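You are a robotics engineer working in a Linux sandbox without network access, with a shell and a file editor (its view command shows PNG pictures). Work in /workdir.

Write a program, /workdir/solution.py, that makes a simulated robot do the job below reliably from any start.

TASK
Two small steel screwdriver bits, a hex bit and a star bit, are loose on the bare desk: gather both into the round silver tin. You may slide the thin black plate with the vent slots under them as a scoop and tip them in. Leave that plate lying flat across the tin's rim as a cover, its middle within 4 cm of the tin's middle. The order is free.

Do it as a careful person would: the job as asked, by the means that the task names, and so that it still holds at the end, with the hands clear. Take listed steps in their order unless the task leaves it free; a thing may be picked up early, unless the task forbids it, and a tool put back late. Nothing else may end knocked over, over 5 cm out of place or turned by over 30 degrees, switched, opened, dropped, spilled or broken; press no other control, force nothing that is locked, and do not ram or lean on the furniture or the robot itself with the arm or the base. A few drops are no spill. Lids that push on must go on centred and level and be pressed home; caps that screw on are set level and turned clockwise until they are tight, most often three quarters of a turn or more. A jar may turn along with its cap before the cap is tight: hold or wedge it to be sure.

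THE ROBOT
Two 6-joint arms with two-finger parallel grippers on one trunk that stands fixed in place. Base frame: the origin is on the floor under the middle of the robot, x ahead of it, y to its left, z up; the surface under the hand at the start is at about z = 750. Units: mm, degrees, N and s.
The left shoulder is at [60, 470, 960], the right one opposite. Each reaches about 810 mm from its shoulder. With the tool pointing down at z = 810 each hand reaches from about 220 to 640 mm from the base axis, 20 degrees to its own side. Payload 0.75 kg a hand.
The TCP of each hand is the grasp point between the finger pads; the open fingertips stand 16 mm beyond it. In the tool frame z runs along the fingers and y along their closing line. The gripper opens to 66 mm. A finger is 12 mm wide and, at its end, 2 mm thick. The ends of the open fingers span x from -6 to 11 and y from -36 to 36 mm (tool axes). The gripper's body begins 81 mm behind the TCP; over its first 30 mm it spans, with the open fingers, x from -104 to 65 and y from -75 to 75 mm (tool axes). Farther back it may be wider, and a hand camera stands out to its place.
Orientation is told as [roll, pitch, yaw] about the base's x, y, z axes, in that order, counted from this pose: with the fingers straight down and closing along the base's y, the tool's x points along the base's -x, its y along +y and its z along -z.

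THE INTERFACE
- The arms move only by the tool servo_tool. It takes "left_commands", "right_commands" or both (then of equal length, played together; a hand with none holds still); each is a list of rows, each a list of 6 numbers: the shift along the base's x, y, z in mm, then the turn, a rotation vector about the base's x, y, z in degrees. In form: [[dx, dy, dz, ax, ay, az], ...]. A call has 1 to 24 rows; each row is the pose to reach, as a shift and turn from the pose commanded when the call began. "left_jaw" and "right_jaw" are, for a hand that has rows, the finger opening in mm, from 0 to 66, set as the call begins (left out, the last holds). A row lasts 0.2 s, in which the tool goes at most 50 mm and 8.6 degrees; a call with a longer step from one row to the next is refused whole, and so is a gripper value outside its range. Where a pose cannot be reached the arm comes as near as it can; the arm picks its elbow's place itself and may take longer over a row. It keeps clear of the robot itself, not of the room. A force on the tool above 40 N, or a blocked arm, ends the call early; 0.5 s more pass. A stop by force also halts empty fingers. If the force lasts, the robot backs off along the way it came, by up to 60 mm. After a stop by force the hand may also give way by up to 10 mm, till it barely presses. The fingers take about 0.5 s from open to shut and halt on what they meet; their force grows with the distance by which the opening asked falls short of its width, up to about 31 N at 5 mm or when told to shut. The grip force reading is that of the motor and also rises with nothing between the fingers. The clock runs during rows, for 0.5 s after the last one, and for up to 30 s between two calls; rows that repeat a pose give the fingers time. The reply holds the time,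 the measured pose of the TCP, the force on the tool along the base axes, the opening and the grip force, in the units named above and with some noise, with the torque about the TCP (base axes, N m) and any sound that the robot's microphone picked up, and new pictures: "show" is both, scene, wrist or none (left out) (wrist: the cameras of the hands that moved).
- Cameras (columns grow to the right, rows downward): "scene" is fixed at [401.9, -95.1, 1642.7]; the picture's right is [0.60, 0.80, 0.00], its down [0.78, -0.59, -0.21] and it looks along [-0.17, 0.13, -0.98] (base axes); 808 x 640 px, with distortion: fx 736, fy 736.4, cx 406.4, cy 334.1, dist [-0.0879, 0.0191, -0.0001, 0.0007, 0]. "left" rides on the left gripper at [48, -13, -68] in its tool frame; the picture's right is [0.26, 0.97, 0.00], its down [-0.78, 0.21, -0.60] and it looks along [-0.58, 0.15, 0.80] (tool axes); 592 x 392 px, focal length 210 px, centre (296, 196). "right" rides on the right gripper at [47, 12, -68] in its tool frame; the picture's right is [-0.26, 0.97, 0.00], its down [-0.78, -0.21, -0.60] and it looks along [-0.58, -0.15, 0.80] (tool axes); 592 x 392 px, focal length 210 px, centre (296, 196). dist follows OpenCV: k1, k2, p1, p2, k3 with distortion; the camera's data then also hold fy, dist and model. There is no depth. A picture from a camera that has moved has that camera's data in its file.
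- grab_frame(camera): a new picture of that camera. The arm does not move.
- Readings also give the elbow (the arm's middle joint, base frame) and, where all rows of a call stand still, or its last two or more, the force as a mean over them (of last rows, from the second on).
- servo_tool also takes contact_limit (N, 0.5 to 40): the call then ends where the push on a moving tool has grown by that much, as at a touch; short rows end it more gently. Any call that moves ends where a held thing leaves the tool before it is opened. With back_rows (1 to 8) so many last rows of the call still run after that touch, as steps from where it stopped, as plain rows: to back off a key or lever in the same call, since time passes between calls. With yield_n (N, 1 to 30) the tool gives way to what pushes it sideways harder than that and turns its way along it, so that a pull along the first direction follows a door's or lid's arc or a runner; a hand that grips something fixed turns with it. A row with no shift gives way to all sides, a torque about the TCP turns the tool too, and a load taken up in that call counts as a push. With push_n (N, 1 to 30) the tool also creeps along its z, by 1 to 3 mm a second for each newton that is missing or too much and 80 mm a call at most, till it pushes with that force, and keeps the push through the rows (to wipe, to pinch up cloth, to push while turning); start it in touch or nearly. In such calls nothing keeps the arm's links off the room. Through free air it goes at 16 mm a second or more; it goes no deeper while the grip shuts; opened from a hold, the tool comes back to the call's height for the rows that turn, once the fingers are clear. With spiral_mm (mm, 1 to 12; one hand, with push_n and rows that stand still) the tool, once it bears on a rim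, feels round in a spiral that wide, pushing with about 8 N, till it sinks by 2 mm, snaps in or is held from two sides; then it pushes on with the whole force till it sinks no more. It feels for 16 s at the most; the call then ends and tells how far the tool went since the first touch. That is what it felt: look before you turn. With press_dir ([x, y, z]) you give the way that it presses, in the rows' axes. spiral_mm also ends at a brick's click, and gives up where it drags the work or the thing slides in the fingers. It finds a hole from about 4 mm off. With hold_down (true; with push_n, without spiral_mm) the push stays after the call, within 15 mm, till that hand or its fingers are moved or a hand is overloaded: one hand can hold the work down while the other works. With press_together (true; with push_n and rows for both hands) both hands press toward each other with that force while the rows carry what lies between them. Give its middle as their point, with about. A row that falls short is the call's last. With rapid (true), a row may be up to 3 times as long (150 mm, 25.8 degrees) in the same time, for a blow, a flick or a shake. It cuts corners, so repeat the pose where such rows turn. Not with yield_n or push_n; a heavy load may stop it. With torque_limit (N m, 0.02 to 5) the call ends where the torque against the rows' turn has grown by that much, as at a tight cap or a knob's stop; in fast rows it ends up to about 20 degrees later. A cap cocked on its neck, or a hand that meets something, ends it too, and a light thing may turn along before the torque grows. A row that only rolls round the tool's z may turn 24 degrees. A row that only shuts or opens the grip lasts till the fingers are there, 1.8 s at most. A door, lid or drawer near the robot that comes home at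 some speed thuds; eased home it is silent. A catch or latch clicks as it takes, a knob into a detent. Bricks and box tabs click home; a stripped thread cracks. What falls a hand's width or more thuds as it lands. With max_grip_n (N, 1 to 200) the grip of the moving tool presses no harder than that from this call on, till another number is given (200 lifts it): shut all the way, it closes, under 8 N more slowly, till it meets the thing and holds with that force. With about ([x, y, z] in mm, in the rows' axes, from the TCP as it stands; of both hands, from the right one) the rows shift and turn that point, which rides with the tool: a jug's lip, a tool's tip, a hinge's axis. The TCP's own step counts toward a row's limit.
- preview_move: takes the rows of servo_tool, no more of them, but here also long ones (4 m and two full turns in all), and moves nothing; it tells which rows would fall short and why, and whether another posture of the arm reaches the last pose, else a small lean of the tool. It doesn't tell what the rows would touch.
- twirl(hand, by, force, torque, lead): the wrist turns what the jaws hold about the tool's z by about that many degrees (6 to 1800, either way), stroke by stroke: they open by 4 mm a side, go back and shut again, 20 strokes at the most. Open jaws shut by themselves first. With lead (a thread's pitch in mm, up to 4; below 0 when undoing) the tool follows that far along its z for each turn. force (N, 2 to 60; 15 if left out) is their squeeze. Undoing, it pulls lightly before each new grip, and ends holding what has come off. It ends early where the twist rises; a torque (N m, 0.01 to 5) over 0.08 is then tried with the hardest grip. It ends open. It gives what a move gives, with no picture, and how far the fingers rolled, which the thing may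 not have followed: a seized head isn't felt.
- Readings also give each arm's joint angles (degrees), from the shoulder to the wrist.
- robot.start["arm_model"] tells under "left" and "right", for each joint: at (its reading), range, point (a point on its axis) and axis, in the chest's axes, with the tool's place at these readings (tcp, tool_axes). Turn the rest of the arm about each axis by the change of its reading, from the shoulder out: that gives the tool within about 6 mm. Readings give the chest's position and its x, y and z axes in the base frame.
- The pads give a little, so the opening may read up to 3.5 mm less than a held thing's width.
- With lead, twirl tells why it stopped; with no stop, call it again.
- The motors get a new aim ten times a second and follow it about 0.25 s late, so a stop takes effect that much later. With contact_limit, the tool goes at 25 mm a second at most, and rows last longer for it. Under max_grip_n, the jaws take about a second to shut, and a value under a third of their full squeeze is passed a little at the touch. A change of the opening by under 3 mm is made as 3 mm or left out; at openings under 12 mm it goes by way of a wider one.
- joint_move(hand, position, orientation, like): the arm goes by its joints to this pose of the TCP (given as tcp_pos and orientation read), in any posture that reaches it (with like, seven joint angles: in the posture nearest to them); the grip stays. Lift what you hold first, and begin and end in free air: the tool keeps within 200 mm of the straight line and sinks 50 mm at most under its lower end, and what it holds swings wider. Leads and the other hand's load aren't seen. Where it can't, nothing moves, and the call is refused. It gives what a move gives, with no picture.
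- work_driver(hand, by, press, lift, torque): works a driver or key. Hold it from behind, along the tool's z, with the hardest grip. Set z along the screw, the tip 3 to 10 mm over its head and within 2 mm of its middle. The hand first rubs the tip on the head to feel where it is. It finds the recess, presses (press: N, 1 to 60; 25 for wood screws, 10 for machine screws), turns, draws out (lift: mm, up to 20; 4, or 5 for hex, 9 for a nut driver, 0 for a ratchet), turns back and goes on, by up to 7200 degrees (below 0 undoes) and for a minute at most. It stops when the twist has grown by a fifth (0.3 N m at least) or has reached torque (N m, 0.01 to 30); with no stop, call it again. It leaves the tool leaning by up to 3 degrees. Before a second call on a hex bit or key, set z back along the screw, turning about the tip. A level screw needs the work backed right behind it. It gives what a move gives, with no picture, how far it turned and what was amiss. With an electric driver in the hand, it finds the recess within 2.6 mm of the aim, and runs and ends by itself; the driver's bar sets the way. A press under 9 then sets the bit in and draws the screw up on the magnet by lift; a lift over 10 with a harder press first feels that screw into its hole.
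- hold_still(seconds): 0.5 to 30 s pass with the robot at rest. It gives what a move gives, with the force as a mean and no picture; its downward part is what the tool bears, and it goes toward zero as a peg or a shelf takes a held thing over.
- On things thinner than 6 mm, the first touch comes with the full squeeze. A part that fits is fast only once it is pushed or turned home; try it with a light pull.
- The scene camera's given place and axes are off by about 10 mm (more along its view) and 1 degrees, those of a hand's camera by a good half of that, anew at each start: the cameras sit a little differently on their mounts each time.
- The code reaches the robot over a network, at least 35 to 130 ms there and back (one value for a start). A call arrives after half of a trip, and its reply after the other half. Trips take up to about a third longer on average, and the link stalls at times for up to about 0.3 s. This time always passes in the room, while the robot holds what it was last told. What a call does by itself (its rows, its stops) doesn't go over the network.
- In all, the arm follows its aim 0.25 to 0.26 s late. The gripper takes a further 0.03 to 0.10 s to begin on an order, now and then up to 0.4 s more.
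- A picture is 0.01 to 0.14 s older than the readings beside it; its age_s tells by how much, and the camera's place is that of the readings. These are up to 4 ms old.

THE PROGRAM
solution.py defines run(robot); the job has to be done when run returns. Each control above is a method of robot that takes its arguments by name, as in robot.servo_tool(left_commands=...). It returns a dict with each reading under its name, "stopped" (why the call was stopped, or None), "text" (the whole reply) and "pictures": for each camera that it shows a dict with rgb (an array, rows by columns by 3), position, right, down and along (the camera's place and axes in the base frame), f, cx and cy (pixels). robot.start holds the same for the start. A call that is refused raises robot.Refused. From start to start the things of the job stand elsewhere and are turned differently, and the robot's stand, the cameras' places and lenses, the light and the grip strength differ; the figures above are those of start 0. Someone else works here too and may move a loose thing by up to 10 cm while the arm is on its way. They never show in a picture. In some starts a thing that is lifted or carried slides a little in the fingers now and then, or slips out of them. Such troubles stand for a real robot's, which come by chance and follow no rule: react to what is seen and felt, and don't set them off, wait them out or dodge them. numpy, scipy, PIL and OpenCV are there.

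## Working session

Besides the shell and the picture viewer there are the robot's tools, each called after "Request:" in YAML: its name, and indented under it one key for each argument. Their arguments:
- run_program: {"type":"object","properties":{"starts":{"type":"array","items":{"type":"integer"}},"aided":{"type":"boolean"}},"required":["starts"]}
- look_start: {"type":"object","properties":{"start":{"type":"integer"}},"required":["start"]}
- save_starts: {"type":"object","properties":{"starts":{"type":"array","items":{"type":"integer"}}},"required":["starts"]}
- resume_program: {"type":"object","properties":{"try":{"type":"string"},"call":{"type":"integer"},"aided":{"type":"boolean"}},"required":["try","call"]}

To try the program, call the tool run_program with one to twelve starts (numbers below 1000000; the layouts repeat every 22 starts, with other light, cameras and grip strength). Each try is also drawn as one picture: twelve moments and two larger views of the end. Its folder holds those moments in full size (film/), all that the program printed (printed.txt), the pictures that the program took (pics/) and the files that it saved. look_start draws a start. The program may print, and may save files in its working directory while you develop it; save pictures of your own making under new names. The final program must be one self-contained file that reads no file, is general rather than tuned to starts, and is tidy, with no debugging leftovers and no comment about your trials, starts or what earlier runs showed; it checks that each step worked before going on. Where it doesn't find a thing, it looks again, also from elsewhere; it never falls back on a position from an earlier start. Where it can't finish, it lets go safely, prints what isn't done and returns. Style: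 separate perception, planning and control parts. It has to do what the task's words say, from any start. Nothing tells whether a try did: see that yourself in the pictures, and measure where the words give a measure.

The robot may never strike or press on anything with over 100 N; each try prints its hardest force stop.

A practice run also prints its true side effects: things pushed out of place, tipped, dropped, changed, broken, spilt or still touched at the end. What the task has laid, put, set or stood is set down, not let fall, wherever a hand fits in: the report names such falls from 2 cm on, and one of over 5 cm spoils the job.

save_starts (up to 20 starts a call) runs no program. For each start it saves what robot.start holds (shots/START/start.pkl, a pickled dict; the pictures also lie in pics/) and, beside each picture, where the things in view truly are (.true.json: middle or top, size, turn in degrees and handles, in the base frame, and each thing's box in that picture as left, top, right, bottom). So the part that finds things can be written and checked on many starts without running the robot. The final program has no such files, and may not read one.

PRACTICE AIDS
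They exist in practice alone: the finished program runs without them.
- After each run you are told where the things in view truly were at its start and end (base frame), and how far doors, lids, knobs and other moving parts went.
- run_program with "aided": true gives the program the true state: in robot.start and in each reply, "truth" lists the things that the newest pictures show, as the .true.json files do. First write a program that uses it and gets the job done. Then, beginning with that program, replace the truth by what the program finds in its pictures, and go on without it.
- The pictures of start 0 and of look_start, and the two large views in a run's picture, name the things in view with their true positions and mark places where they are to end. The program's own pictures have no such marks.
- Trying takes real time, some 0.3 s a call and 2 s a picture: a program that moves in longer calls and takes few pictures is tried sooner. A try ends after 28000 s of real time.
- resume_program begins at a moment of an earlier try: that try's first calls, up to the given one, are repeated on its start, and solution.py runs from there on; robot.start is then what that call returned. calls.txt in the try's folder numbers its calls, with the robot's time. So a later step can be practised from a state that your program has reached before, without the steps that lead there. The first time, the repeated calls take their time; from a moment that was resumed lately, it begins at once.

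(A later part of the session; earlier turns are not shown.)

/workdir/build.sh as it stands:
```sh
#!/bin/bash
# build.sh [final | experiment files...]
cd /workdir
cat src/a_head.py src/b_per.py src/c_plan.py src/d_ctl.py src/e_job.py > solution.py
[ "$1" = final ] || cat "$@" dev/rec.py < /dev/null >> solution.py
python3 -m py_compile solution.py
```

Request:
run_program:
  starts: [98,97,1001,1008,1016,1020]
  aided: true

```text
start 98: the program ran to its end; ended at 189 s after 133 calls; force stops 0; side effects: none; picture: runs/040_start98/film.png
truly, at the start (base frame, mm): hex bit middle [446.0, -140.0, 752.0], turned -90.0 degrees; screw tin middle [385.0, -16.0, 764.0], turned 94.0 degrees; star bit middle [416.0, 50.0, 752.0], turned -90.0 degrees; memory cover middle [350.0, 130.0, 751.0], turned -90.0 degrees; stickered netbook right touchpad button middle [459.0, 181.0, 775.0], slid to -0.0 (shut 0.0, open 1.0); stickered netbook left touchpad button middle [452.0, 221.0, 775.0], slid to -0.0 (shut 0.0, open 1.0); dusting brush middle [418.0, -231.0, 756.0], turned 23.0 degrees; rubber pad middle [372.0, 11.0, 753.0], turned 179.0 degrees; toothbrush middle [442.0, -283.0, 756.0], turned 21.0 degrees; plain netbook right touchpad button middle [304.0, 393.0, 775.0], slid to -0.0 (shut 0.0, open 1.0); stickered netbook lid middle [548.0, 218.0, 782.0], turned to -0.0 degrees (shut 0.0, open 115.0); stickered netbook top cover middle [543.0, 217.0, 765.0], turned -80.0 degrees; stickered netbook middle [555.0, 219.0, 762.0], turned -80.0 degrees; plain netbook left touchpad button middle [285.0, 428.0, 775.0], slid to -0.0 (shut 0.0, open 1.0); long flat screwdriver middle [484.0, -316.0, 763.0], turned 30.0 degrees; plain netbook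 power button middle [478.0, 389.0, 776.0], slid to -0.0 (shut 0.0, open 1.0)
truly, at the end (base frame, mm): screw tin middle [385.0, -17.0, 764.0], turned 94.0 degrees; memory cover middle [381.0, -21.0, 778.0], turned -78.0 degrees; plain netbook left touchpad button middle [285.0, 428.0, 775.0], slid to -0.0 (shut 0.0, open 1.0); plain netbook right touchpad button middle [304.0, 393.0, 775.0], slid to -0.0 (shut 0.0, open 1.0); plain netbook top cover middle [365.0, 449.0, 765.0], turned -61.0 degrees; plain netbook middle [370.0, 452.0, 761.0], turned -61.0 degrees; plain netbook lid middle [498.0, 522.0, 843.0], turned to 134.3 degrees (shut 0.0, open 115.0); plain netbook power button middle [478.0, 389.0, 776.0], slid to -0.0 (shut 0.0, open 1.0); spare netbook keyboard middle [385.0, -530.0, 752.0], turned -86.0 degrees; toothbrush middle [442.0, -283.0, 756.0], turned 21.0 degrees; stickered netbook left touchpad button middle [452.0, 221.0, 775.0], slid to -0.0 (shut 0.0, open 1.0); dusting brush middle [418.0, -231.0, 756.0], turned 23.0 degrees; stickered netbook right touchpad button middle [459.0, 181.0, 775.0], slid to -0.0 (shut 0.0, open 1.0); long flat screwdriver middle [484.0, -316.0, 763.0], turned 30.0 degrees; stickered netbook lid middle [548.0, 218.0, 782.0], turned to -0.0 degrees (shut 0.0, open 115.0); stickered netbook top cover middle [543.0, 217.0, 765.0], turned -80.0 degrees
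truly, parts that move: stickered netbook right touchpad button slides from 0 (shut) to 1 (open) mm: -0 at the start, -0 to -0 on the way, -0 at the end; stickered netbook left touchpad button slides from 0 (shut) to 1 (open) mm: -0 at the start, -0 to -0 on the way, -0 at the end; plain netbook right touchpad button slides from 0 (shut) to 1 (open) mm: -0 at the start, -0 to -0 on the way, -0 at the end; stickered netbook lid turns from 0 (shut) to 115 (open) degrees: -0 at the start, -0 to -0 on the way, -0 at the end; plain netbook left touchpad button slides from 0 (shut) to 1 (open) mm: -0 at the start, -0 to -0 on the way, -0 at the end; plain netbook power button slides from 0 (shut) to 1 (open) mm: -0 at the start, -0 to -0 on the way, -0 at the end; plain netbook lid turns from 0 (shut) to 115 (open) degrees: 134.3 at the start, 134.3 to 134.3 on the way, 134.3 at the end
Trying again: the left arm was stopped: stopped in row 3 (left hand): the held thing left the tool; the commanded pose is now the measured one.

start 97: the program ran to its end; ended at 181 s after 118 calls; force stops 0; side effects: none; picture: runs/040_start97/film.png
truly, at the start (base frame, mm): hex bit middle [446.0, -90.0, 752.0], turned -90.0 degrees; screw tin middle [333.0, 81.0, 764.0], turned -91.0 degrees; star bit middle [416.0, 100.0, 752.0], turned -90.0 degrees; memory cover middle [350.0, 180.0, 751.0], turned -90.0 degrees; rubber pad middle [344.0, 53.0, 753.0], turned -6.0 degrees; dusting brush middle [418.0, -181.0, 756.0], turned 23.0 degrees; stickered netbook left touchpad button middle [452.0, 271.0, 775.0], slid to -0.0 (shut 0.0, open 1.0); stickered netbook right touchpad button middle [459.0, 231.0, 775.0], slid to -0.0 (shut 0.0, open 1.0); toothbrush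 middle [442.0, -233.0, 756.0], turned 21.0 degrees; stickered netbook lid middle [548.0, 268.0, 782.0], turned to -0.0 degrees (shut 0.0, open 115.0); stickered netbook top cover middle [543.0, 267.0, 765.0], turned -80.0 degrees; plain netbook right touchpad button middle [304.0, 443.0, 775.0], slid to -0.0 (shut 0.0, open 1.0); stickered netbook middle [555.0, 269.0, 762.0], turned -80.0 degrees; long flat screwdriver middle [484.0, -266.0, 763.0], turned 30.0 degrees; plain netbook power button middle [478.0, 439.0, 776.0], slid to -0.0 (shut 0.0, open 1.0); plain netbook left touchpad button middle [285.0, 478.0, 775.0], slid to -0.0 (shut 0.0, open 1.0)
truly, at the end (base frame, mm): screw tin middle [333.0, 80.0, 764.0], turned -91.0 degrees; memory cover middle [329.0, 83.0, 778.0], turned -94.0 degrees; plain netbook right touchpad button middle [304.0, 443.0, 775.0], slid to -0.0 (shut 0.0, open 1.0); plain netbook left touchpad button middle [285.0, 478.0, 775.0], slid to -0.0 (shut 0.0, open 1.0); plain netbook top cover middle [365.0, 499.0, 765.0], turned -61.0 degrees; plain netbook middle [370.0, 502.0, 761.0], turned -61.0 degrees; spare netbook keyboard middle [385.0, -480.0, 752.0], turned -86.0 degrees; plain netbook power button middle [478.0, 439.0, 776.0], slid to -0.0 (shut 0.0, open 1.0); stickered netbook left touchpad button middle [452.0, 271.0, 775.0], slid to -0.0 (shut 0.0, open 1.0); plain netbook lid middle [498.0, 572.0, 843.0], turned to 134.3 degrees (shut 0.0, open 115.0); toothbrush middle [442.0, -233.0, 756.0], turned 21.0 degrees; stickered netbook right touchpad button middle [459.0, 231.0, 775.0], slid to -0.0 (shut 0.0, open 1.0); dusting brush middle [418.0, -181.0, 756.0], turned 23.0 degrees; stickered netbook lid middle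 [548.0, 268.0, 782.0], turned to -0.0 degrees (shut 0.0, open 115.0); stickered netbook top cover middle [543.0, 267.0, 765.0], turned -80.0 degrees; stickered netbook middle [555.0, 269.0, 762.0], turned -80.0 degrees
truly, parts that move: stickered netbook left touchpad button slides from 0 (shut) to 1 (open) mm: -0 at the start, -0 to -0 on the way, -0 at the end; stickered netbook right touchpad button slides from 0 (shut) to 1 (open) mm: -0 at the start, -0 to -0 on the way, -0 at the end; stickered netbook lid turns from 0 (shut) to 115 (open) degrees: -0 at the start, -0 to -0 on the way, -0 at the end; plain netbook right touchpad button slides from 0 (shut) to 1 (open) mm: -0 at the start, -0 to -0 on the way, -0 at the end; plain netbook power button slides from 0 (shut) to 1 (open) mm: -0 at the start, -0 to -0 on the way, -0 at the end; plain netbook left touchpad button slides from 0 (shut) to 1 (open) mm: -0 at the start, -0 to -0 on the way, -0 at the end; plain netbook lid turns from 0 (shut) to 115 (open) degrees: 134.3 at the start, 134.3 to 134.3 on the way, 134.3 at the end; power supply switch turns from -12 (shut) to 12 (open) degrees: -12 at the start, -12 to -12 on the way, -12 at the end
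Trying again: the plate does not lie flat on the rim.

start 1001: the program ran to its end; ended at 217 s after 142 calls; force stops 0; side effects: none; picture: runs/040_start1001/film.png
truly, at the start (base frame, mm): hex bit middle [446.0, -140.0, 752.0], turned -90.0 degrees; screw tin middle [407.0, -19.0, 764.0], turned 92.0 degrees; star bit middle [416.0, 50.0, 752.0], turned -90.0 degrees; memory cover middle [350.0, 130.0, 751.0], turned -90.0 degrees; dusting brush middle [418.0, -231.0, 756.0], turned 23.0 degrees; toothbrush middle [442.0, -283.0, 756.0], turned 21.0 degrees; rubber pad middle [395.0, 9.0, 753.0], turned 177.0 degrees; stickered netbook right touchpad button middle [459.0, 182.0, 775.0], slid to -0.0 (shut 0.0, open 1.0); stickered netbook left touchpad button middle [452.0, 221.0, 775.0], slid to -0.0 (shut 0.0, open 1.0); long flat screwdriver middle [484.0, -316.0, 763.0], turned 30.0 degrees; plain netbook right touchpad button middle [304.0, 393.0, 775.0], slid to -0.0 (shut 0.0, open 1.0); stickered netbook lid middle [548.0, 218.0, 782.0], turned to -0.0 degrees (shut 0.0, open 115.0); stickered netbook top cover middle [543.0, 217.0, 765.0], turned -80.0 degrees; stickered netbook middle [555.0, 219.0, 762.0], turned -80.0 degrees; charging plug middle [636.0, -210.0, 756.0], turned 8.0 degrees; plain netbook left touchpad button middle [285.0, 428.0, 775.0], slid to -0.0 (shut 0.0, open 1.0)
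truly, at the end (base frame, mm): screw tin middle [407.0, -20.0, 764.0], turned 92.0 degrees; memory cover middle [408.0, -20.0, 778.0], turned -68.0 degrees; plain netbook left touchpad button middle [285.0, 428.0, 775.0], slid to -0.0 (shut 0.0, open 1.0); plain netbook right touchpad button middle [304.0, 393.0, 775.0], slid to -0.0 (shut 0.0, open 1.0); plain netbook top cover middle [365.0, 449.0, 765.0], turned -61.0 degrees; plain netbook middle [370.0, 452.0, 761.0], turned -61.0 degrees; spare netbook keyboard middle [385.0, -530.0, 752.0], turned -86.0 degrees; plain netbook power button middle [478.0, 390.0, 776.0], slid to -0.0 (shut 0.0, open 1.0); plain netbook lid middle [498.0, 522.0, 843.0], turned to 134.3 degrees (shut 0.0, open 115.0); toothbrush middle [442.0, -283.0, 756.0], turned 21.0 degrees; dusting brush middle [418.0, -231.0, 756.0], turned 23.0 degrees; long flat screwdriver middle [484.0, -316.0, 763.0], turned 30.0 degrees; stickered netbook lid middle [548.0, 218.0, 782.0], turned to -0.0 degrees (shut 0.0, open 115.0); stickered netbook top cover middle [543.0, 217.0, 765.0], turned -80.0 degrees; stickered netbook middle [555.0, 219.0, 762.0], turned -80.0 degrees
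truly, parts that move: stickered netbook right touchpad button slides from 0 (shut) to 1 (open) mm: -0 at the start, -0 to -0 on the way, -0 at the end; stickered netbook left touchpad button slides from 0 (shut) to 1 (open) mm: -0 at the start, -0 to -0 on the way, -0 at the end; plain netbook right touchpad button slides from 0 (shut) to 1 (open) mm: -0 at the start, -0 to -0 on the way, -0 at the end; stickered netbook lid turns from 0 (shut) to 115 (open) degrees: -0 at the start, -0 to -0 on the way, -0 at the end; plain netbook left touchpad button slides from 0 (shut) to 1 (open) mm: -0 at the start, -0 to -0 on the way, -0 at the end; plain netbook power button slides from 0 (shut) to 1 (open) mm: -0 at the start, -0 to -0 on the way, -0 at the end; plain netbook lid turns from 0 (shut) to 115 (open) degrees: 134.3 at the start, 134.3 to 134.3 on the way, 134.3 at the end
Trying again: the left arm was stopped: stopped in row 2 (left hand): the held thing left the tool; the commanded pose is now the measured one.
Trying again: the plate does not lie flat on the rim.

start 1008: the program ran to its end; ended at 180 s after 114 calls; force stops 0; side effects: none; picture: runs/040_start1008/film.png
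truly, at the start (base frame, mm): hex bit middle [496.0, -140.0, 752.0], turned -90.0 degrees; screw tin middle [396.0, -42.0, 764.0], turned -12.0 degrees; star bit middle [466.0, 50.0, 752.0], turned -90.0 degrees; memory cover middle [400.0, 130.0, 751.0], turned -90.0 degrees; rubber pad middle [426.0, -37.0, 753.0], turned 73.0 degrees; stickered netbook left touchpad button middle [502.0, 221.0, 775.0], slid to -0.0 (shut 0.0, open 1.0); dusting brush middle [468.0, -231.0, 756.0], turned 23.0 degrees; toothbrush middle [492.0, -283.0, 756.0], turned 21.0 degrees; plain netbook right touchpad button middle [354.0, 393.0, 775.0], slid to -0.0 (shut 0.0, open 1.0); stickered netbook lid middle [598.0, 218.0, 782.0], turned to -0.0 degrees (shut 0.0, open 115.0); stickered netbook top cover middle [593.0, 217.0, 765.0], turned -80.0 degrees; plain netbook left touchpad button middle [335.0, 428.0, 775.0], slid to -0.0 (shut 0.0, open 1.0); stickered netbook middle [605.0, 219.0, 762.0], turned -80.0 degrees; long flat screwdriver middle [534.0, -316.0, 763.0], turned 30.0 degrees; plain netbook top cover middle [415.0, 449.0, 765.0], turned -61.0 degrees; plain netbook power button middle [528.0, 389.0, 776.0], slid to -0.0 (shut 0.0, open 1.0)
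truly, at the end (base frame, mm): screw tin middle [396.0, -42.0, 764.0], turned -12.0 degrees; memory cover middle [394.0, -45.0, 778.0], turned -93.0 degrees; plain netbook left touchpad button middle [335.0, 428.0, 775.0], slid to -0.0 (shut 0.0, open 1.0); plain netbook right touchpad button middle [354.0, 393.0, 775.0], slid to -0.0 (shut 0.0, open 1.0); plain netbook top cover middle [415.0, 449.0, 765.0], turned -61.0 degrees; plain netbook middle [420.0, 452.0, 761.0], turned -61.0 degrees; spare netbook keyboard middle [435.0, -530.0, 752.0], turned -86.0 degrees; plain netbook power button middle [528.0, 389.0, 776.0], slid to -0.0 (shut 0.0, open 1.0); toothbrush middle [492.0, -283.0, 756.0], turned 21.0 degrees; plain netbook lid middle [548.0, 522.0, 843.0], turned to 134.3 degrees (shut 0.0, open 115.0); dusting brush middle [468.0, -231.0, 756.0], turned 23.0 degrees
truly, parts that move: stickered netbook left touchpad button slides from 0 (shut) to 1 (open) mm: -0 at the start, -0 to -0 on the way, -0 at the end; plain netbook right touchpad button slides from 0 (shut) to 1 (open) mm: -0 at the start, -0 to -0 on the way, -0 at the end; stickered netbook lid turns from 0 (shut) to 115 (open) degrees: -0 at the start, -0 to -0 on the way, -0 at the end; plain netbook left touchpad button slides from 0 (shut) to 1 (open) mm: -0 at the start, -0 to -0 on the way, -0 at the end; plain netbook power button slides from 0 (shut) to 1 (open) mm: -0 at the start, -0 to -0 on the way, -0 at the end; plain netbook lid turns from 0 (shut) to 115 (open) degrees: 134.3 at the start, 134.3 to 134.3 on the way, 134.3 at the end; power supply switch turns from -12 (shut) to 12 (open) degrees: -12 at the start, -12 to -12 on the way, -12 at the end; stickered netbook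 right touchpad button slides from 0 (shut) to 1 (open) mm: -0 at the start, -0 to -0 on the way, -0 at the end
Trying again: the plate does not lie flat on the rim.

start 1016: the program ran to its end; ended at 181 s after 115 calls; force stops 0; side effects: none; picture: runs/040_start1016/film.png
truly, at the start (base frame, mm): hex bit middle [496.0, -40.0, 752.0], turned -90.0 degrees; screw tin middle [429.0, 39.0, 764.0], turned 28.0 degrees; star bit middle [466.0, 150.0, 752.0], turned -90.0 degrees; memory cover middle [400.0, 230.0, 751.0], turned -90.0 degrees; stickered netbook right touchpad button middle [509.0, 281.0, 775.0], slid to -0.0 (shut 0.0, open 1.0); stickered netbook left touchpad button middle [502.0, 321.0, 775.0], slid to -0.0 (shut 0.0, open 1.0); dusting brush middle [468.0, -131.0, 756.0], turned 23.0 degrees; rubber pad middle [448.0, 62.0, 753.0], turned 114.0 degrees; toothbrush middle [492.0, -183.0, 756.0], turned 21.0 degrees; stickered netbook lid middle [598.0, 318.0, 782.0], turned to -0.0 degrees (shut 0.0, open 115.0); stickered netbook top cover middle [593.0, 317.0, 765.0], turned -80.0 degrees; stickered netbook middle [605.0, 319.0, 762.0], turned -80.0 degrees; plain netbook right touchpad button middle [354.0, 493.0, 775.0], slid to -0.0 (shut 0.0, open 1.0); long flat screwdriver middle [534.0, -216.0, 763.0], turned 30.0 degrees; plain netbook left touchpad button middle [335.0, 528.0, 775.0], slid to -0.0 (shut 0.0, open 1.0); plain netbook power button middle [528.0, 489.0, 776.0], slid to -0.0 (shut 0.0, open 1.0)
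truly, at the end (base frame, mm): screw tin middle [430.0, 38.0, 764.0], turned 28.0 degrees; memory cover middle [430.0, 40.0, 778.0], turned -75.0 degrees; plain netbook right touchpad button middle [354.0, 493.0, 775.0], slid to -0.0 (shut 0.0, open 1.0); plain netbook left touchpad button middle [335.0, 528.0, 775.0], slid to -0.0 (shut 0.0, open 1.0); plain netbook top cover middle [415.0, 549.0, 765.0], turned -61.0 degrees; spare netbook keyboard middle [435.0, -430.0, 752.0], turned -86.0 degrees; plain netbook middle [420.0, 552.0, 761.0], turned -61.0 degrees; stickered netbook left touchpad button middle [502.0, 321.0, 775.0], slid to -0.0 (shut 0.0, open 1.0); stickered netbook right touchpad button middle [509.0, 281.0, 775.0], slid to -0.0 (shut 0.0, open 1.0); plain netbook power button middle [528.0, 489.0, 776.0], slid to -0.0 (shut 0.0, open 1.0); toothbrush middle [492.0, -183.0, 756.0], turned 21.0 degrees; plain netbook lid middle [548.0, 622.0, 843.0], turned to 134.3 degrees (shut 0.0, open 115.0); stickered netbook top cover middle [593.0, 317.0, 765.0], turned -80.0 degrees; stickered netbook lid middle [598.0, 318.0, 782.0], turned to -0.0 degrees (shut 0.0, open 115.0)
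truly, parts that move: stickered netbook right touchpad button slides from 0 (shut) to 1 (open) mm: -0 at the start, -0 to -0 on the way, -0 at the end; stickered netbook left touchpad button slides from 0 (shut) to 1 (open) mm: -0 at the start, -0 to -0 on the way, -0 at the end; stickered netbook lid turns from 0 (shut) to 115 (open) degrees: -0 at the start, -0 to -0 on the way, -0 at the end; plain netbook right touchpad button slides from 0 (shut) to 1 (open) mm: -0 at the start, -0 to -0 on the way, -0 at the end; plain netbook left touchpad button slides from 0 (shut) to 1 (open) mm: -0 at the start, -0 to -0 on the way, -0 at the end; plain netbook power button slides from 0 (shut) to 1 (open) mm: -0 at the start, -0 to -0 on the way, -0 at the end; plain netbook lid turns from 0 (shut) to 115 (open) degrees: 134.3 at the start, 134.3 to 134.3 on the way, 134.3 at the end; power supply switch turns from -12 (shut) to 12 (open) degrees: -12 at the start, -12 to -12 on the way, -12 at the end
Trying again: the plate does not lie flat on the rim.

start 1020: the program ran to its end; ended at 248 s after 145 calls; force stops 0; side effects: none; picture: runs/040_start1020/film.png
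truly, at the start (base frame, mm): hex bit middle [446.0, -140.0, 752.0], turned -90.0 degrees; screw tin middle [425.0, -61.0, 764.0], turned 92.0 degrees; star bit middle [416.0, 50.0, 752.0], turned -90.0 degrees; memory cover middle [350.0, 130.0, 751.0], turned -90.0 degrees; stickered netbook right touchpad button middle [459.0, 182.0, 775.0], slid to -0.0 (shut 0.0, open 1.0); stickered netbook left touchpad button middle [452.0, 221.0, 775.0], slid to -0.0 (shut 0.0, open 1.0); dusting brush middle [418.0, -231.0, 756.0], turned 23.0 degrees; toothbrush middle [442.0, -283.0, 756.0], turned 21.0 degrees; stickered netbook lid middle [548.0, 218.0, 782.0], turned to -0.0 degrees (shut 0.0, open 115.0); stickered netbook top cover middle [543.0, 217.0, 765.0], turned -80.0 degrees; plain netbook right touchpad button middle [304.0, 393.0, 775.0], slid to -0.0 (shut 0.0, open 1.0); stickered netbook middle [555.0, 219.0, 762.0], turned -80.0 degrees; long flat screwdriver middle [484.0, -316.0, 763.0], turned 30.0 degrees; plain netbook left touchpad button middle [285.0, 428.0, 775.0], slid to -0.0 (shut 0.0, open 1.0); plain netbook top cover middle [365.0, 449.0, 765.0], turned -61.0 degrees; plain netbook middle [370.0, 452.0, 761.0], turned -61.0 degrees
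truly, at the end (base frame, mm): screw tin middle [425.0, -61.0, 764.0], turned 92.0 degrees; memory cover middle [421.0, -63.0, 778.0], turned -67.0 degrees; plain netbook left touchpad button middle [285.0, 428.0, 775.0], slid to -0.0 (shut 0.0, open 1.0); plain netbook right touchpad button middle [304.0, 393.0, 775.0], slid to -0.0 (shut 0.0, open 1.0); plain netbook top cover middle [365.0, 449.0, 765.0], turned -61.0 degrees; plain netbook middle [370.0, 452.0, 761.0], turned -61.0 degrees; spare netbook keyboard middle [385.0, -530.0, 752.0], turned -86.0 degrees; plain netbook power button middle [478.0, 390.0, 776.0], slid to -0.0 (shut 0.0, open 1.0); plain netbook lid middle [498.0, 522.0, 843.0], turned to 134.3 degrees (shut 0.0, open 115.0); toothbrush middle [442.0, -283.0, 756.0], turned 21.0 degrees; stickered netbook left touchpad button middle [452.0, 221.0, 775.0], slid to -0.0 (shut 0.0, open 1.0); dusting brush middle [418.0, -231.0, 756.0], turned 23.0 degrees; stickered netbook right touchpad button middle [459.0, 182.0, 775.0], slid to -0.0 (shut 0.0, open 1.0); long flat screwdriver middle [484.0, -316.0, 763.0], turned 30.0 degrees; stickered netbook lid middle [548.0, 218.0, 782.0], turned to -0.0 degrees (shut 0.0, open 115.0); stickered netbook top cover middle [543.0, 217.0, 765.0], turned -80.0 degrees
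truly, parts that move: stickered netbook right touchpad button slides from 0 (shut) to 1 (open) mm: -0 at the start, -0 to -0 on the way, -0 at the end; stickered netbook left touchpad button slides from 0 (shut) to 1 (open) mm: -0 at the start, -0 to -0 on the way, -0 at the end; stickered netbook lid turns from 0 (shut) to 115 (open) degrees: -0 at the start, -0 to -0 on the way, -0 at the end; plain netbook right touchpad button slides from 0 (shut) to 1 (open) mm: -0 at the start, -0 to -0 on the way, -0 at the end; plain netbook left touchpad button slides from 0 (shut) to 1 (open) mm: -0 at the start, -0 to -0 on the way, -0 at the end; plain netbook lid turns from 0 (shut) to 115 (open) degrees: 134.3 at the start, 134.3 to 134.3 on the way, 134.3 at the end; plain netbook power button slides from 0 (shut) to 1 (open) mm: -0 at the start, -0 to -0 on the way, -0 at the end; power supply switch turns from -12 (shut) to 12 (open) degrees: -12 at the start, -12 to -12 on the way, -12 at the end
Trying again: no bit lies where one was seen.
Trying again: the plate does not lie flat on the rim.
```

```bash
cd /workdir && ./build.sh final && python3 /tmp/unused.py && grep -c "_LOG\|pickle\|truth" solution.py; md5sum solution.py; cp solution.py final_v2.py
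```

```text
longest line 121
0
2f1deb8bf825e9d9911085fa996c9b92  solution.py
```

Request:
run_program:
  starts: [102,103,104,105,106,107,108,109,110,111,120,141]

```text
start 102: the program ran to its end; ended at 148 s after 102 calls; force stops 0; side effects: none; picture: runs/041_start102/film.png
truly, at the start (base frame, mm): hex bit middle [496.0, -90.0, 752.0], turned -90.0 degrees; screw tin middle [392.0, -41.0, 764.0], turned -167.0 degrees; star bit middle [466.0, 100.0, 752.0], turned -90.0 degrees; memory cover middle [400.0, 180.0, 751.0], turned -90.0 degrees; rubber pad middle [367.0, -58.0, 753.0], turned -82.0 degrees; dusting brush middle [468.0, -181.0, 756.0], turned 23.0 degrees; stickered netbook left touchpad button middle [502.0, 271.0, 775.0], slid to -0.0 (shut 0.0, open 1.0); toothbrush middle [492.0, -233.0, 756.0], turned 21.0 degrees; stickered netbook top cover middle [593.0, 267.0, 765.0], turned -80.0 degrees; stickered netbook lid middle [598.0, 268.0, 782.0], turned to -0.0 degrees (shut 0.0, open 115.0); long flat screwdriver middle [534.0, -266.0, 763.0], turned 30.0 degrees; stickered netbook middle [605.0, 269.0, 762.0], turned -80.0 degrees; plain netbook right touchpad button middle [354.0, 443.0, 775.0], slid to -0.0 (shut 0.0, open 1.0); plain netbook left touchpad button middle [335.0, 478.0, 775.0], slid to -0.0 (shut 0.0, open 1.0); plain netbook power button middle [528.0, 439.0, 776.0], slid to -0.0 (shut 0.0, open 1.0); plain netbook top cover middle [415.0, 499.0, 765.0], turned -61.0 degrees
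truly, at the end (base frame, mm): screw tin middle [392.0, -41.0, 764.0], turned -167.0 degrees; memory cover middle [390.0, -47.0, 778.0], turned -96.0 degrees; plain netbook right touchpad button middle [354.0, 443.0, 775.0], slid to -0.0 (shut 0.0, open 1.0); plain netbook left touchpad button middle [335.0, 478.0, 775.0], slid to -0.0 (shut 0.0, open 1.0); plain netbook top cover middle [415.0, 499.0, 765.0], turned -61.0 degrees; plain netbook middle [420.0, 502.0, 761.0], turned -61.0 degrees; spare netbook keyboard middle [435.0, -480.0, 752.0], turned -86.0 degrees; plain netbook power button middle [528.0, 439.0, 776.0], slid to -0.0 (shut 0.0, open 1.0); toothbrush middle [492.0, -233.0, 756.0], turned 21.0 degrees; plain netbook lid middle [548.0, 572.0, 843.0], turned to 134.3 degrees (shut 0.0, open 115.0); dusting brush middle [468.0, -181.0, 756.0], turned 23.0 degrees
truly, parts that move: stickered netbook left touchpad button slides from 0 (shut) to 1 (open) mm: -0 at the start, -0 to -0 on the way, -0 at the end; stickered netbook lid turns from 0 (shut) to 115 (open) degrees: -0 at the start, -0 to -0 on the way, -0 at the end; plain netbook right touchpad button slides from 0 (shut) to 1 (open) mm: -0 at the start, -0 to -0 on the way, -0 at the end; plain netbook left touchpad button slides from 0 (shut) to 1 (open) mm: -0 at the start, -0 to -0 on the way, -0 at the end; plain netbook power button slides from 0 (shut) to 1 (open) mm: -0 at the start, -0 to -0 on the way, -0 at the end; plain netbook lid turns from 0 (shut) to 115 (open) degrees: 134.3 at the start, 134.3 to 134.3 on the way, 134.3 at the end; stickered netbook right touchpad button slides from 0 (shut) to 1 (open) mm: -0 at the start, -0 to -0 on the way, -0 at the end; power supply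 switch turns from -12 (shut) to 12 (open) degrees: -12 at the start, -12 to -12 on the way, -12 at the end

start 103: the program ran to its end; ended at 156 s after 105 calls; force stops 0; side effects: none; picture: runs/041_start103/film.png
truly, at the start (base frame, mm): hex bit middle [446.0, -140.0, 752.0], turned -90.0 degrees; screw tin middle [433.0, -36.0, 764.0], turned -11.0 degrees; star bit middle [416.0, 50.0, 752.0], turned -90.0 degrees; memory cover middle [350.0, 130.0, 751.0], turned -90.0 degrees; dusting brush middle [418.0, -231.0, 756.0], turned 23.0 degrees; rubber pad middle [463.0, -31.0, 753.0], turned 74.0 degrees; stickered netbook right touchpad button middle [459.0, 181.0, 775.0], slid to -0.0 (shut 0.0, open 1.0); stickered netbook left touchpad button middle [452.0, 221.0, 775.0], slid to -0.0 (shut 0.0, open 1.0); toothbrush middle [442.0, -283.0, 756.0], turned 21.0 degrees; stickered netbook lid middle [548.0, 218.0, 782.0], turned to -0.0 degrees (shut 0.0, open 115.0); stickered netbook top cover middle [543.0, 217.0, 765.0], turned -80.0 degrees; stickered netbook middle [555.0, 219.0, 762.0], turned -80.0 degrees; plain netbook right touchpad button middle [304.0, 393.0, 775.0], slid to -0.0 (shut 0.0, open 1.0); long flat screwdriver middle [484.0, -316.0, 763.0], turned 30.0 degrees; plain netbook left touchpad button middle [285.0, 428.0, 775.0], slid to -0.0 (shut 0.0, open 1.0); plain netbook power button middle [478.0, 389.0, 776.0], slid to -0.0 (shut 0.0, open 1.0)
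truly, at the end (base frame, mm): hex bit middle [428.0, -46.0, 754.0], turned 159.0 degrees; screw tin middle [433.0, -36.0, 764.0], turned -11.0 degrees; memory cover middle [430.0, -38.0, 778.0], turned -66.0 degrees; plain netbook left touchpad button middle [285.0, 428.0, 775.0], slid to -0.0 (shut 0.0, open 1.0); plain netbook right touchpad button middle [304.0, 393.0, 775.0], slid to -0.0 (shut 0.0, open 1.0); plain netbook top cover middle [365.0, 449.0, 765.0], turned -61.0 degrees; plain netbook middle [370.0, 452.0, 761.0], turned -61.0 degrees; spare netbook keyboard middle [385.0, -530.0, 752.0], turned -86.0 degrees; plain netbook lid middle [498.0, 522.0, 843.0], turned to 134.3 degrees (shut 0.0, open 115.0); plain netbook power button middle [478.0, 389.0, 776.0], slid to -0.0 (shut 0.0, open 1.0); toothbrush middle [442.0, -283.0, 756.0], turned 21.0 degrees; dusting brush middle [418.0, -231.0, 756.0], turned 23.0 degrees; long flat screwdriver middle [484.0, -316.0, 763.0], turned 30.0 degrees; stickered netbook lid middle [548.0, 218.0, 782.0], turned to -0.0 degrees (shut 0.0, open 115.0); stickered netbook top cover middle [543.0, 217.0, 765.0], turned -80.0 degrees; stickered netbook middle [555.0, 219.0, 762.0], turned -80.0 degrees
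truly, parts that move: stickered netbook right touchpad button slides from 0 (shut) to 1 (open) mm: -0 at the start, -0 to -0 on the way, -0 at the end; stickered netbook left touchpad button slides from 0 (shut) to 1 (open) mm: -0 at the start, -0 to -0 on the way, -0 at the end; stickered netbook lid turns from 0 (shut) to 115 (open) degrees: -0 at the start, -0 to -0 on the way, -0 at the end; plain netbook right touchpad button slides from 0 (shut) to 1 (open) mm: -0 at the start, -0 to -0 on the way, -0 at the end; plain netbook left touchpad button slides from 0 (shut) to 1 (open) mm: -0 at the start, -0 to -0 on the way, -0 at the end; plain netbook power button slides from 0 (shut) to 1 (open) mm: -0 at the start, -0 to -0 on the way, -0 at the end; plain netbook lid turns from 0 (shut) to 115 (open) degrees: 134.3 at the start, 134.3 to 134.3 on the way, 134.3 at the end; power supply switch turns from -12 (shut) to 12 (open) degrees: -12 at the start, -12 to -12 on the way, -12 at the end

start 104: the program ran to its end; ended at 170 s after 114 calls; force stops 0; side effects: none; picture: runs/041_start104/film.png
truly, at the start (base frame, mm): hex bit middle [496.0, -140.0, 752.0], turned -90.0 degrees; screw tin middle [445.0, -21.0, 764.0], turned -110.0 degrees; star bit middle [466.0, 50.0, 752.0], turned -90.0 degrees; memory cover middle [400.0, 130.0, 751.0], turned -90.0 degrees; rubber pad middle [446.0, -51.0, 753.0], turned -25.0 degrees; dusting brush middle [468.0, -231.0, 756.0], turned 23.0 degrees; stickered netbook right touchpad button middle [509.0, 181.0, 775.0], slid to -0.0 (shut 0.0, open 1.0); stickered netbook left touchpad button middle [502.0, 221.0, 775.0], slid to -0.0 (shut 0.0, open 1.0); toothbrush middle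 [492.0, -283.0, 756.0], turned 21.0 degrees; plain netbook right touchpad button middle [354.0, 393.0, 775.0], slid to -0.0 (shut 0.0, open 1.0); stickered netbook lid middle [598.0, 218.0, 782.0], turned to -0.0 degrees (shut 0.0, open 115.0); stickered netbook top cover middle [593.0, 217.0, 765.0], turned -80.0 degrees; stickered netbook middle [605.0, 219.0, 762.0], turned -80.0 degrees; long flat screwdriver middle [534.0, -316.0, 763.0], turned 30.0 degrees; plain netbook left touchpad button middle [335.0, 428.0, 775.0], slid to -0.0 (shut 0.0, open 1.0); plain netbook power button middle [528.0, 389.0, 776.0], slid to -0.0 (shut 0.0, open 1.0)
truly, at the end (base frame, mm): screw tin middle [445.0, -21.0, 764.0], turned -110.0 degrees; memory cover middle [444.0, -23.0, 778.0], turned -71.0 degrees; plain netbook left touchpad button middle [335.0, 428.0, 775.0], slid to -0.0 (shut 0.0, open 1.0); plain netbook right touchpad button middle [354.0, 393.0, 775.0], slid to -0.0 (shut 0.0, open 1.0); plain netbook top cover middle [415.0, 449.0, 765.0], turned -61.0 degrees; plain netbook middle [420.0, 452.0, 761.0], turned -61.0 degrees; spare netbook keyboard middle [435.0, -530.0, 752.0], turned -86.0 degrees; plain netbook power button middle [528.0, 389.0, 776.0], slid to -0.0 (shut 0.0, open 1.0); toothbrush middle [492.0, -283.0, 756.0], turned 21.0 degrees; plain netbook lid middle [548.0, 522.0, 843.0], turned to 134.3 degrees (shut 0.0, open 115.0); dusting brush middle [468.0, -231.0, 756.0], turned 23.0 degrees
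truly, parts that move: stickered netbook right touchpad button slides from 0 (shut) to 1 (open) mm: -0 at the start, -0 to -0 on the way, -0 at the end; stickered netbook left touchpad button slides from 0 (shut) to 1 (open) mm: -0 at the start, -0 to -0 on the way, -0 at the end; plain netbook right touchpad button slides from 0 (shut) to 1 (open) mm: -0 at the start, -0 to -0 on the way, -0 at the end; stickered netbook lid turns from 0 (shut) to 115 (open) degrees: -0 at the start, -0 to -0 on the way, -0 at the end; plain netbook left touchpad button slides from 0 (shut) to 1 (open) mm: -0 at the start, -0 to -0 on the way, -0 at the end; plain netbook power button slides from 0 (shut) to 1 (open) mm: -0 at the start, -0 to -0 on the way, -0 at the end; plain netbook lid turns from 0 (shut) to 115 (open) degrees: 134.3 at the start, 134.3 to 134.3 on the way, 134.3 at the end; power supply switch turns from -12 (shut) to 12 (open) degrees: -12 at the start, -12 to -12 on the way, -12 at the end

start 105: the program ran to its end; ended at 144 s after 101 calls; force stops 0; side effects: none; picture: runs/041_start105/film.png
truly, at the start (base frame, mm): hex bit middle [496.0, -90.0, 752.0], turned -90.0 degrees; screw tin middle [420.0, 15.0, 764.0], turned -140.0 degrees; star bit middle [466.0, 100.0, 752.0], turned -90.0 degrees; memory cover middle [400.0, 180.0, 751.0], turned -90.0 degrees; stickered netbook left touchpad button middle [502.0, 271.0, 775.0], slid to -0.0 (shut 0.0, open 1.0); stickered netbook right touchpad button middle [509.0, 231.0, 775.0], slid to -0.0 (shut 0.0, open 1.0); rubber pad middle [405.0, -12.0, 753.0], turned -55.0 degrees; dusting brush middle [468.0, -181.0, 756.0], turned 23.0 degrees; toothbrush middle [492.0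, -233.0, 756.0], turned 21.0 degrees; plain netbook right touchpad button middle [354.0, 443.0, 775.0], slid to -0.0 (shut 0.0, open 1.0); stickered netbook lid middle [598.0, 268.0, 782.0], turned to -0.0 degrees (shut 0.0, open 115.0); stickered netbook top cover middle [593.0, 267.0, 765.0], turned -80.0 degrees; plain netbook left touchpad button middle [335.0, 478.0, 775.0], slid to -0.0 (shut 0.0, open 1.0); stickered netbook middle [605.0, 269.0, 762.0], turned -80.0 degrees; plain netbook top cover middle [415.0, 499.0, 765.0], turned -61.0 degrees; long flat screwdriver middle [534.0, -266.0, 763.0], turned 30.0 degrees
truly, at the end (base frame, mm): hex bit middle [419.0, 4.0, 754.0], turned -25.0 degrees; screw tin middle [420.0, 15.0, 764.0], turned -140.0 degrees; memory cover middle [419.0, 14.0, 778.0], turned -85.0 degrees; plain netbook right touchpad button middle [354.0, 443.0, 775.0], slid to -0.0 (shut 0.0, open 1.0); plain netbook left touchpad button middle [335.0, 478.0, 775.0], slid to -0.0 (shut 0.0, open 1.0); plain netbook top cover middle [415.0, 499.0, 765.0], turned -61.0 degrees; plain netbook middle [420.0, 502.0, 761.0], turned -61.0 degrees; spare netbook keyboard middle [435.0, -480.0, 752.0], turned -86.0 degrees; stickered netbook left touchpad button middle [502.0, 271.0, 775.0], slid to -0.0 (shut 0.0, open 1.0); plain netbook power button middle [528.0, 439.0, 776.0], slid to -0.0 (shut 0.0, open 1.0); toothbrush middle [492.0, -233.0, 756.0], turned 21.0 degrees; stickered netbook right touchpad button middle [509.0, 231.0, 775.0], slid to -0.0 (shut 0.0, open 1.0); plain netbook lid middle [548.0, 572.0, 843.0], turned to 134.3 degrees (shut 0.0, open 115.0); dusting brush middle [468.0, -181.0, 756.0], turned 23.0 degrees
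truly, parts that move: stickered netbook left touchpad button slides from 0 (shut) to 1 (open) mm: -0 at the start, -0 to -0 on the way, -0 at the end; stickered netbook right touchpad button slides from 0 (shut) to 1 (open) mm: -0 at the start, -0 to -0 on the way, -0 at the end; plain netbook right touchpad button slides from 0 (shut) to 1 (open) mm: -0 at the start, -0 to -0 on the way, -0 at the end; stickered netbook lid turns from 0 (shut) to 115 (open) degrees: -0 at the start, -0 to -0 on the way, -0 at the end; plain netbook left touchpad button slides from 0 (shut) to 1 (open) mm: -0 at the start, -0 to -0 on the way, -0 at the end; plain netbook lid turns from 0 (shut) to 115 (open) degrees: 134.3 at the start, 134.3 to 134.3 on the way, 134.3 at the end; plain netbook power button slides from 0 (shut) to 1 (open) mm: -0 at the start, -0 to -0 on the way, -0 at the end; power supply switch turns from -12 (shut) to 12 (open) degrees: -12 at the start, -12 to -12 on the way, -12 at the end

start 106: the program ran to its end; ended at 156 s after 107 calls; force stops 0; side effects: none; picture: runs/041_start106/film.png
truly, at the start (base frame, mm): hex bit middle [496.0, -140.0, 752.0], turned -90.0 degrees; screw tin middle [396.0, -42.0, 764.0], turned -12.0 degrees; star bit middle [466.0, 50.0, 752.0], turned -90.0 degrees; memory cover middle [400.0, 130.0, 751.0], turned -90.0 degrees; rubber pad middle [426.0, -37.0, 753.0], turned 73.0 degrees; stickered netbook right touchpad button middle [509.0, 181.0, 775.0], slid to -0.0 (shut 0.0, open 1.0); stickered netbook left touchpad button middle [502.0, 221.0, 775.0], slid to -0.0 (shut 0.0, open 1.0); dusting brush middle [468.0, -231.0, 756.0], turned 23.0 degrees; plain netbook right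 touchpad button middle [354.0, 393.0, 775.0], slid to -0.0 (shut 0.0, open 1.0); toothbrush middle [492.0, -283.0, 756.0], turned 21.0 degrees; plain netbook left touchpad button middle [335.0, 428.0, 775.0], slid to -0.0 (shut 0.0, open 1.0); stickered netbook lid middle [598.0, 218.0, 782.0], turned to -0.0 degrees (shut 0.0, open 115.0); stickered netbook top cover middle [593.0, 217.0, 765.0], turned -80.0 degrees; stickered netbook middle [605.0, 219.0, 762.0], turned -80.0 degrees; plain netbook top cover middle [415.0, 449.0, 765.0], turned -61.0 degrees; long flat screwdriver middle [534.0, -316.0, 763.0], turned 30.0 degrees
truly, at the end (base frame, mm): screw tin middle [396.0, -42.0, 764.0], turned -12.0 degrees; memory cover middle [393.0, -45.0, 778.0], turned -94.0 degrees; plain netbook left touchpad button middle [335.0, 428.0, 775.0], slid to -0.0 (shut 0.0, open 1.0); plain netbook right touchpad button middle [354.0, 393.0, 775.0], slid to -0.0 (shut 0.0, open 1.0); plain netbook top cover middle [415.0, 449.0, 765.0], turned -61.0 degrees; plain netbook middle [420.0, 452.0, 761.0], turned -61.0 degrees; spare netbook keyboard middle [435.0, -530.0, 752.0], turned -86.0 degrees; plain netbook power button middle [528.0, 389.0, 776.0], slid to -0.0 (shut 0.0, open 1.0); plain netbook lid middle [548.0, 522.0, 843.0], turned to 134.3 degrees (shut 0.0, open 115.0); toothbrush middle [492.0, -283.0, 756.0], turned 21.0 degrees; stickered netbook left touchpad button middle [502.0, 221.0, 775.0], slid to -0.0 (shut 0.0, open 1.0); dusting brush middle [468.0, -231.0, 756.0], turned 23.0 degrees; stickered netbook right touchpad button middle [509.0, 181.0, 775.0], slid to -0.0 (shut 0.0, open 1.0)
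truly, parts that move: stickered netbook right touchpad button slides from 0 (shut) to 1 (open) mm: -0 at the start, -0 to -0 on the way, -0 at the end; stickered netbook left touchpad button slides from 0 (shut) to 1 (open) mm: -0 at the start, -0 to -0 on the way, -0 at the end; plain netbook right touchpad button slides from 0 (shut) to 1 (open) mm: -0 at the start, -0 to -0 on the way, -0 at the end; plain netbook left touchpad button slides from 0 (shut) to 1 (open) mm: -0 at the start, -0 to -0 on the way, -0 at the end; stickered netbook lid turns from 0 (shut) to 115 (open) degrees: -0 at the start, -0 to -0 on the way, -0 at the end; plain netbook power button slides from 0 (shut) to 1 (open) mm: -0 at the start, -0 to -0 on the way, -0 at the end; plain netbook lid turns from 0 (shut) to 115 (open) degrees: 134.3 at the start, 134.3 to 134.3 on the way, 134.3 at the end; power supply switch turns from -12 (shut) to 12 (open) degrees: -12 at the start, -12 to -12 on the way, -12 at the end

start 107: the program ran to its end; ended at 154 s after 106 calls; force stops 0; side effects: none; picture: runs/041_start107/film.png
truly, at the start (base frame, mm): hex bit middle [446.0, -140.0, 752.0], turned -90.0 degrees; screw tin middle [389.0, -24.0, 764.0], turned 105.0 degrees; star bit middle [416.0, 50.0, 752.0], turned -90.0 degrees; memory cover middle [350.0, 130.0, 751.0], turned -90.0 degrees; stickered netbook right touchpad button middle [459.0, 181.0, 775.0], slid to -0.0 (shut 0.0, open 1.0); dusting brush middle [418.0, -231.0, 756.0], turned 23.0 degrees; toothbrush middle [442.0, -283.0, 756.0], turned 21.0 degrees; stickered netbook lid middle [548.0, 218.0, 782.0], turned to -0.0 degrees (shut 0.0, open 115.0); stickered netbook top cover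 middle [543.0, 217.0, 765.0], turned -80.0 degrees; stickered netbook middle [555.0, 219.0, 762.0], turned -80.0 degrees; plain netbook right touchpad button middle [304.0, 393.0, 775.0], slid to -0.0 (shut 0.0, open 1.0); long flat screwdriver middle [484.0, -316.0, 763.0], turned 30.0 degrees; rubber pad middle [371.0, 0.0, 753.0], turned -170.0 degrees; plain netbook left touchpad button middle [285.0, 428.0, 775.0], slid to -0.0 (shut 0.0, open 1.0); plain netbook top cover middle [365.0, 449.0, 765.0], turned -61.0 degrees; plain netbook middle [370.0, 452.0, 761.0], turned -61.0 degrees
truly, at the end (base frame, mm): screw tin middle [389.0, -25.0, 764.0], turned 105.0 degrees; memory cover middle [390.0, -21.0, 778.0], turned -76.0 degrees; plain netbook right touchpad button middle [304.0, 393.0, 775.0], slid to -0.0 (shut 0.0, open 1.0); plain netbook top cover middle [365.0, 449.0, 765.0], turned -61.0 degrees; plain netbook middle [370.0, 452.0, 761.0], turned -61.0 degrees; spare netbook keyboard middle [385.0, -530.0, 752.0], turned -86.0 degrees; plain netbook power button middle [478.0, 389.0, 776.0], slid to -0.0 (shut 0.0, open 1.0); plain netbook lid middle [498.0, 522.0, 843.0], turned to 134.3 degrees (shut 0.0, open 115.0); toothbrush middle [442.0, -283.0, 756.0], turned 21.0 degrees; stickered netbook left touchpad button middle [452.0, 221.0, 775.0], slid to -0.0 (shut 0.0, open 1.0); dusting brush middle [418.0, -231.0, 756.0], turned 23.0 degrees; stickered netbook right touchpad button middle [459.0, 181.0, 775.0], slid to -0.0 (shut 0.0, open 1.0); long flat screwdriver middle [484.0, -316.0, 763.0], turned 30.0 degrees; stickered netbook lid middle [548.0, 218.0, 782.0], turned to -0.0 degrees (shut 0.0, open 115.0); stickered netbook top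 cover middle [543.0, 217.0, 765.0], turned -80.0 degrees; stickered netbook middle [555.0, 219.0, 762.0], turned -80.0 degrees
truly, parts that move: stickered netbook right touchpad button slides from 0 (shut) to 1 (open) mm: -0 at the start, -0 to -0 on the way, -0 at the end; stickered netbook lid turns from 0 (shut) to 115 (open) degrees: -0 at the start, -0 to -0 on the way, -0 at the end; plain netbook right touchpad button slides from 0 (shut) to 1 (open) mm: -0 at the start, -0 to -0 on the way, -0 at the end; plain netbook left touchpad button slides from 0 (shut) to 1 (open) mm: -0 at the start, -0 to -0 on the way, -0 at the end; plain netbook lid turns from 0 (shut) to 115 (open) degrees: 134.3 at the start, 134.3 to 134.3 on the way, 134.3 at the end; plain netbook power button slides from 0 (shut) to 1 (open) mm: -0 at the start, -0 to -0 on the way, -0 at the end; stickered netbook left touchpad button slides from 0 (shut) to 1 (open) mm: -0 at the start, -0 to -0 on the way, -0 at the end

start 108: the program ran to its end; ended at 158 s after 105 calls; force stops 0; side effects: none; picture: runs/041_start108/film.png
truly, at the start (base frame, mm): hex bit middle [446.0, -190.0, 752.0], turned -90.0 degrees; screw tin middle [384.0, -70.0, 764.0], turned -107.0 degrees; star bit middle [416.0, 0.0, 752.0], turned -90.0 degrees; memory cover middle [350.0, 80.0, 751.0], turned -90.0 degrees; stickered netbook right touchpad button middle [459.0, 131.0, 775.0], slid to -0.0 (shut 0.0, open 1.0); stickered netbook left touchpad button middle [452.0, 171.0, 775.0], slid to -0.0 (shut 0.0, open 1.0); rubber pad middle [386.0, -100.0, 753.0], turned -22.0 degrees; dusting brush middle [418.0, -281.0, 756.0], turned 23.0 degrees; stickered netbook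 lid middle [548.0, 168.0, 782.0], turned to -0.0 degrees (shut 0.0, open 115.0); stickered netbook top cover middle [543.0, 167.0, 765.0], turned -80.0 degrees; stickered netbook middle [555.0, 169.0, 762.0], turned -80.0 degrees; toothbrush middle [442.0, -333.0, 756.0], turned 21.0 degrees; plain netbook right touchpad button middle [304.0, 343.0, 775.0], slid to -0.0 (shut 0.0, open 1.0); long flat screwdriver middle [484.0, -366.0, 763.0], turned 30.0 degrees; plain netbook left touchpad button middle [285.0, 378.0, 775.0], slid to -0.0 (shut 0.0, open 1.0); plain netbook top cover middle [365.0, 399.0, 765.0], turned -61.0 degrees
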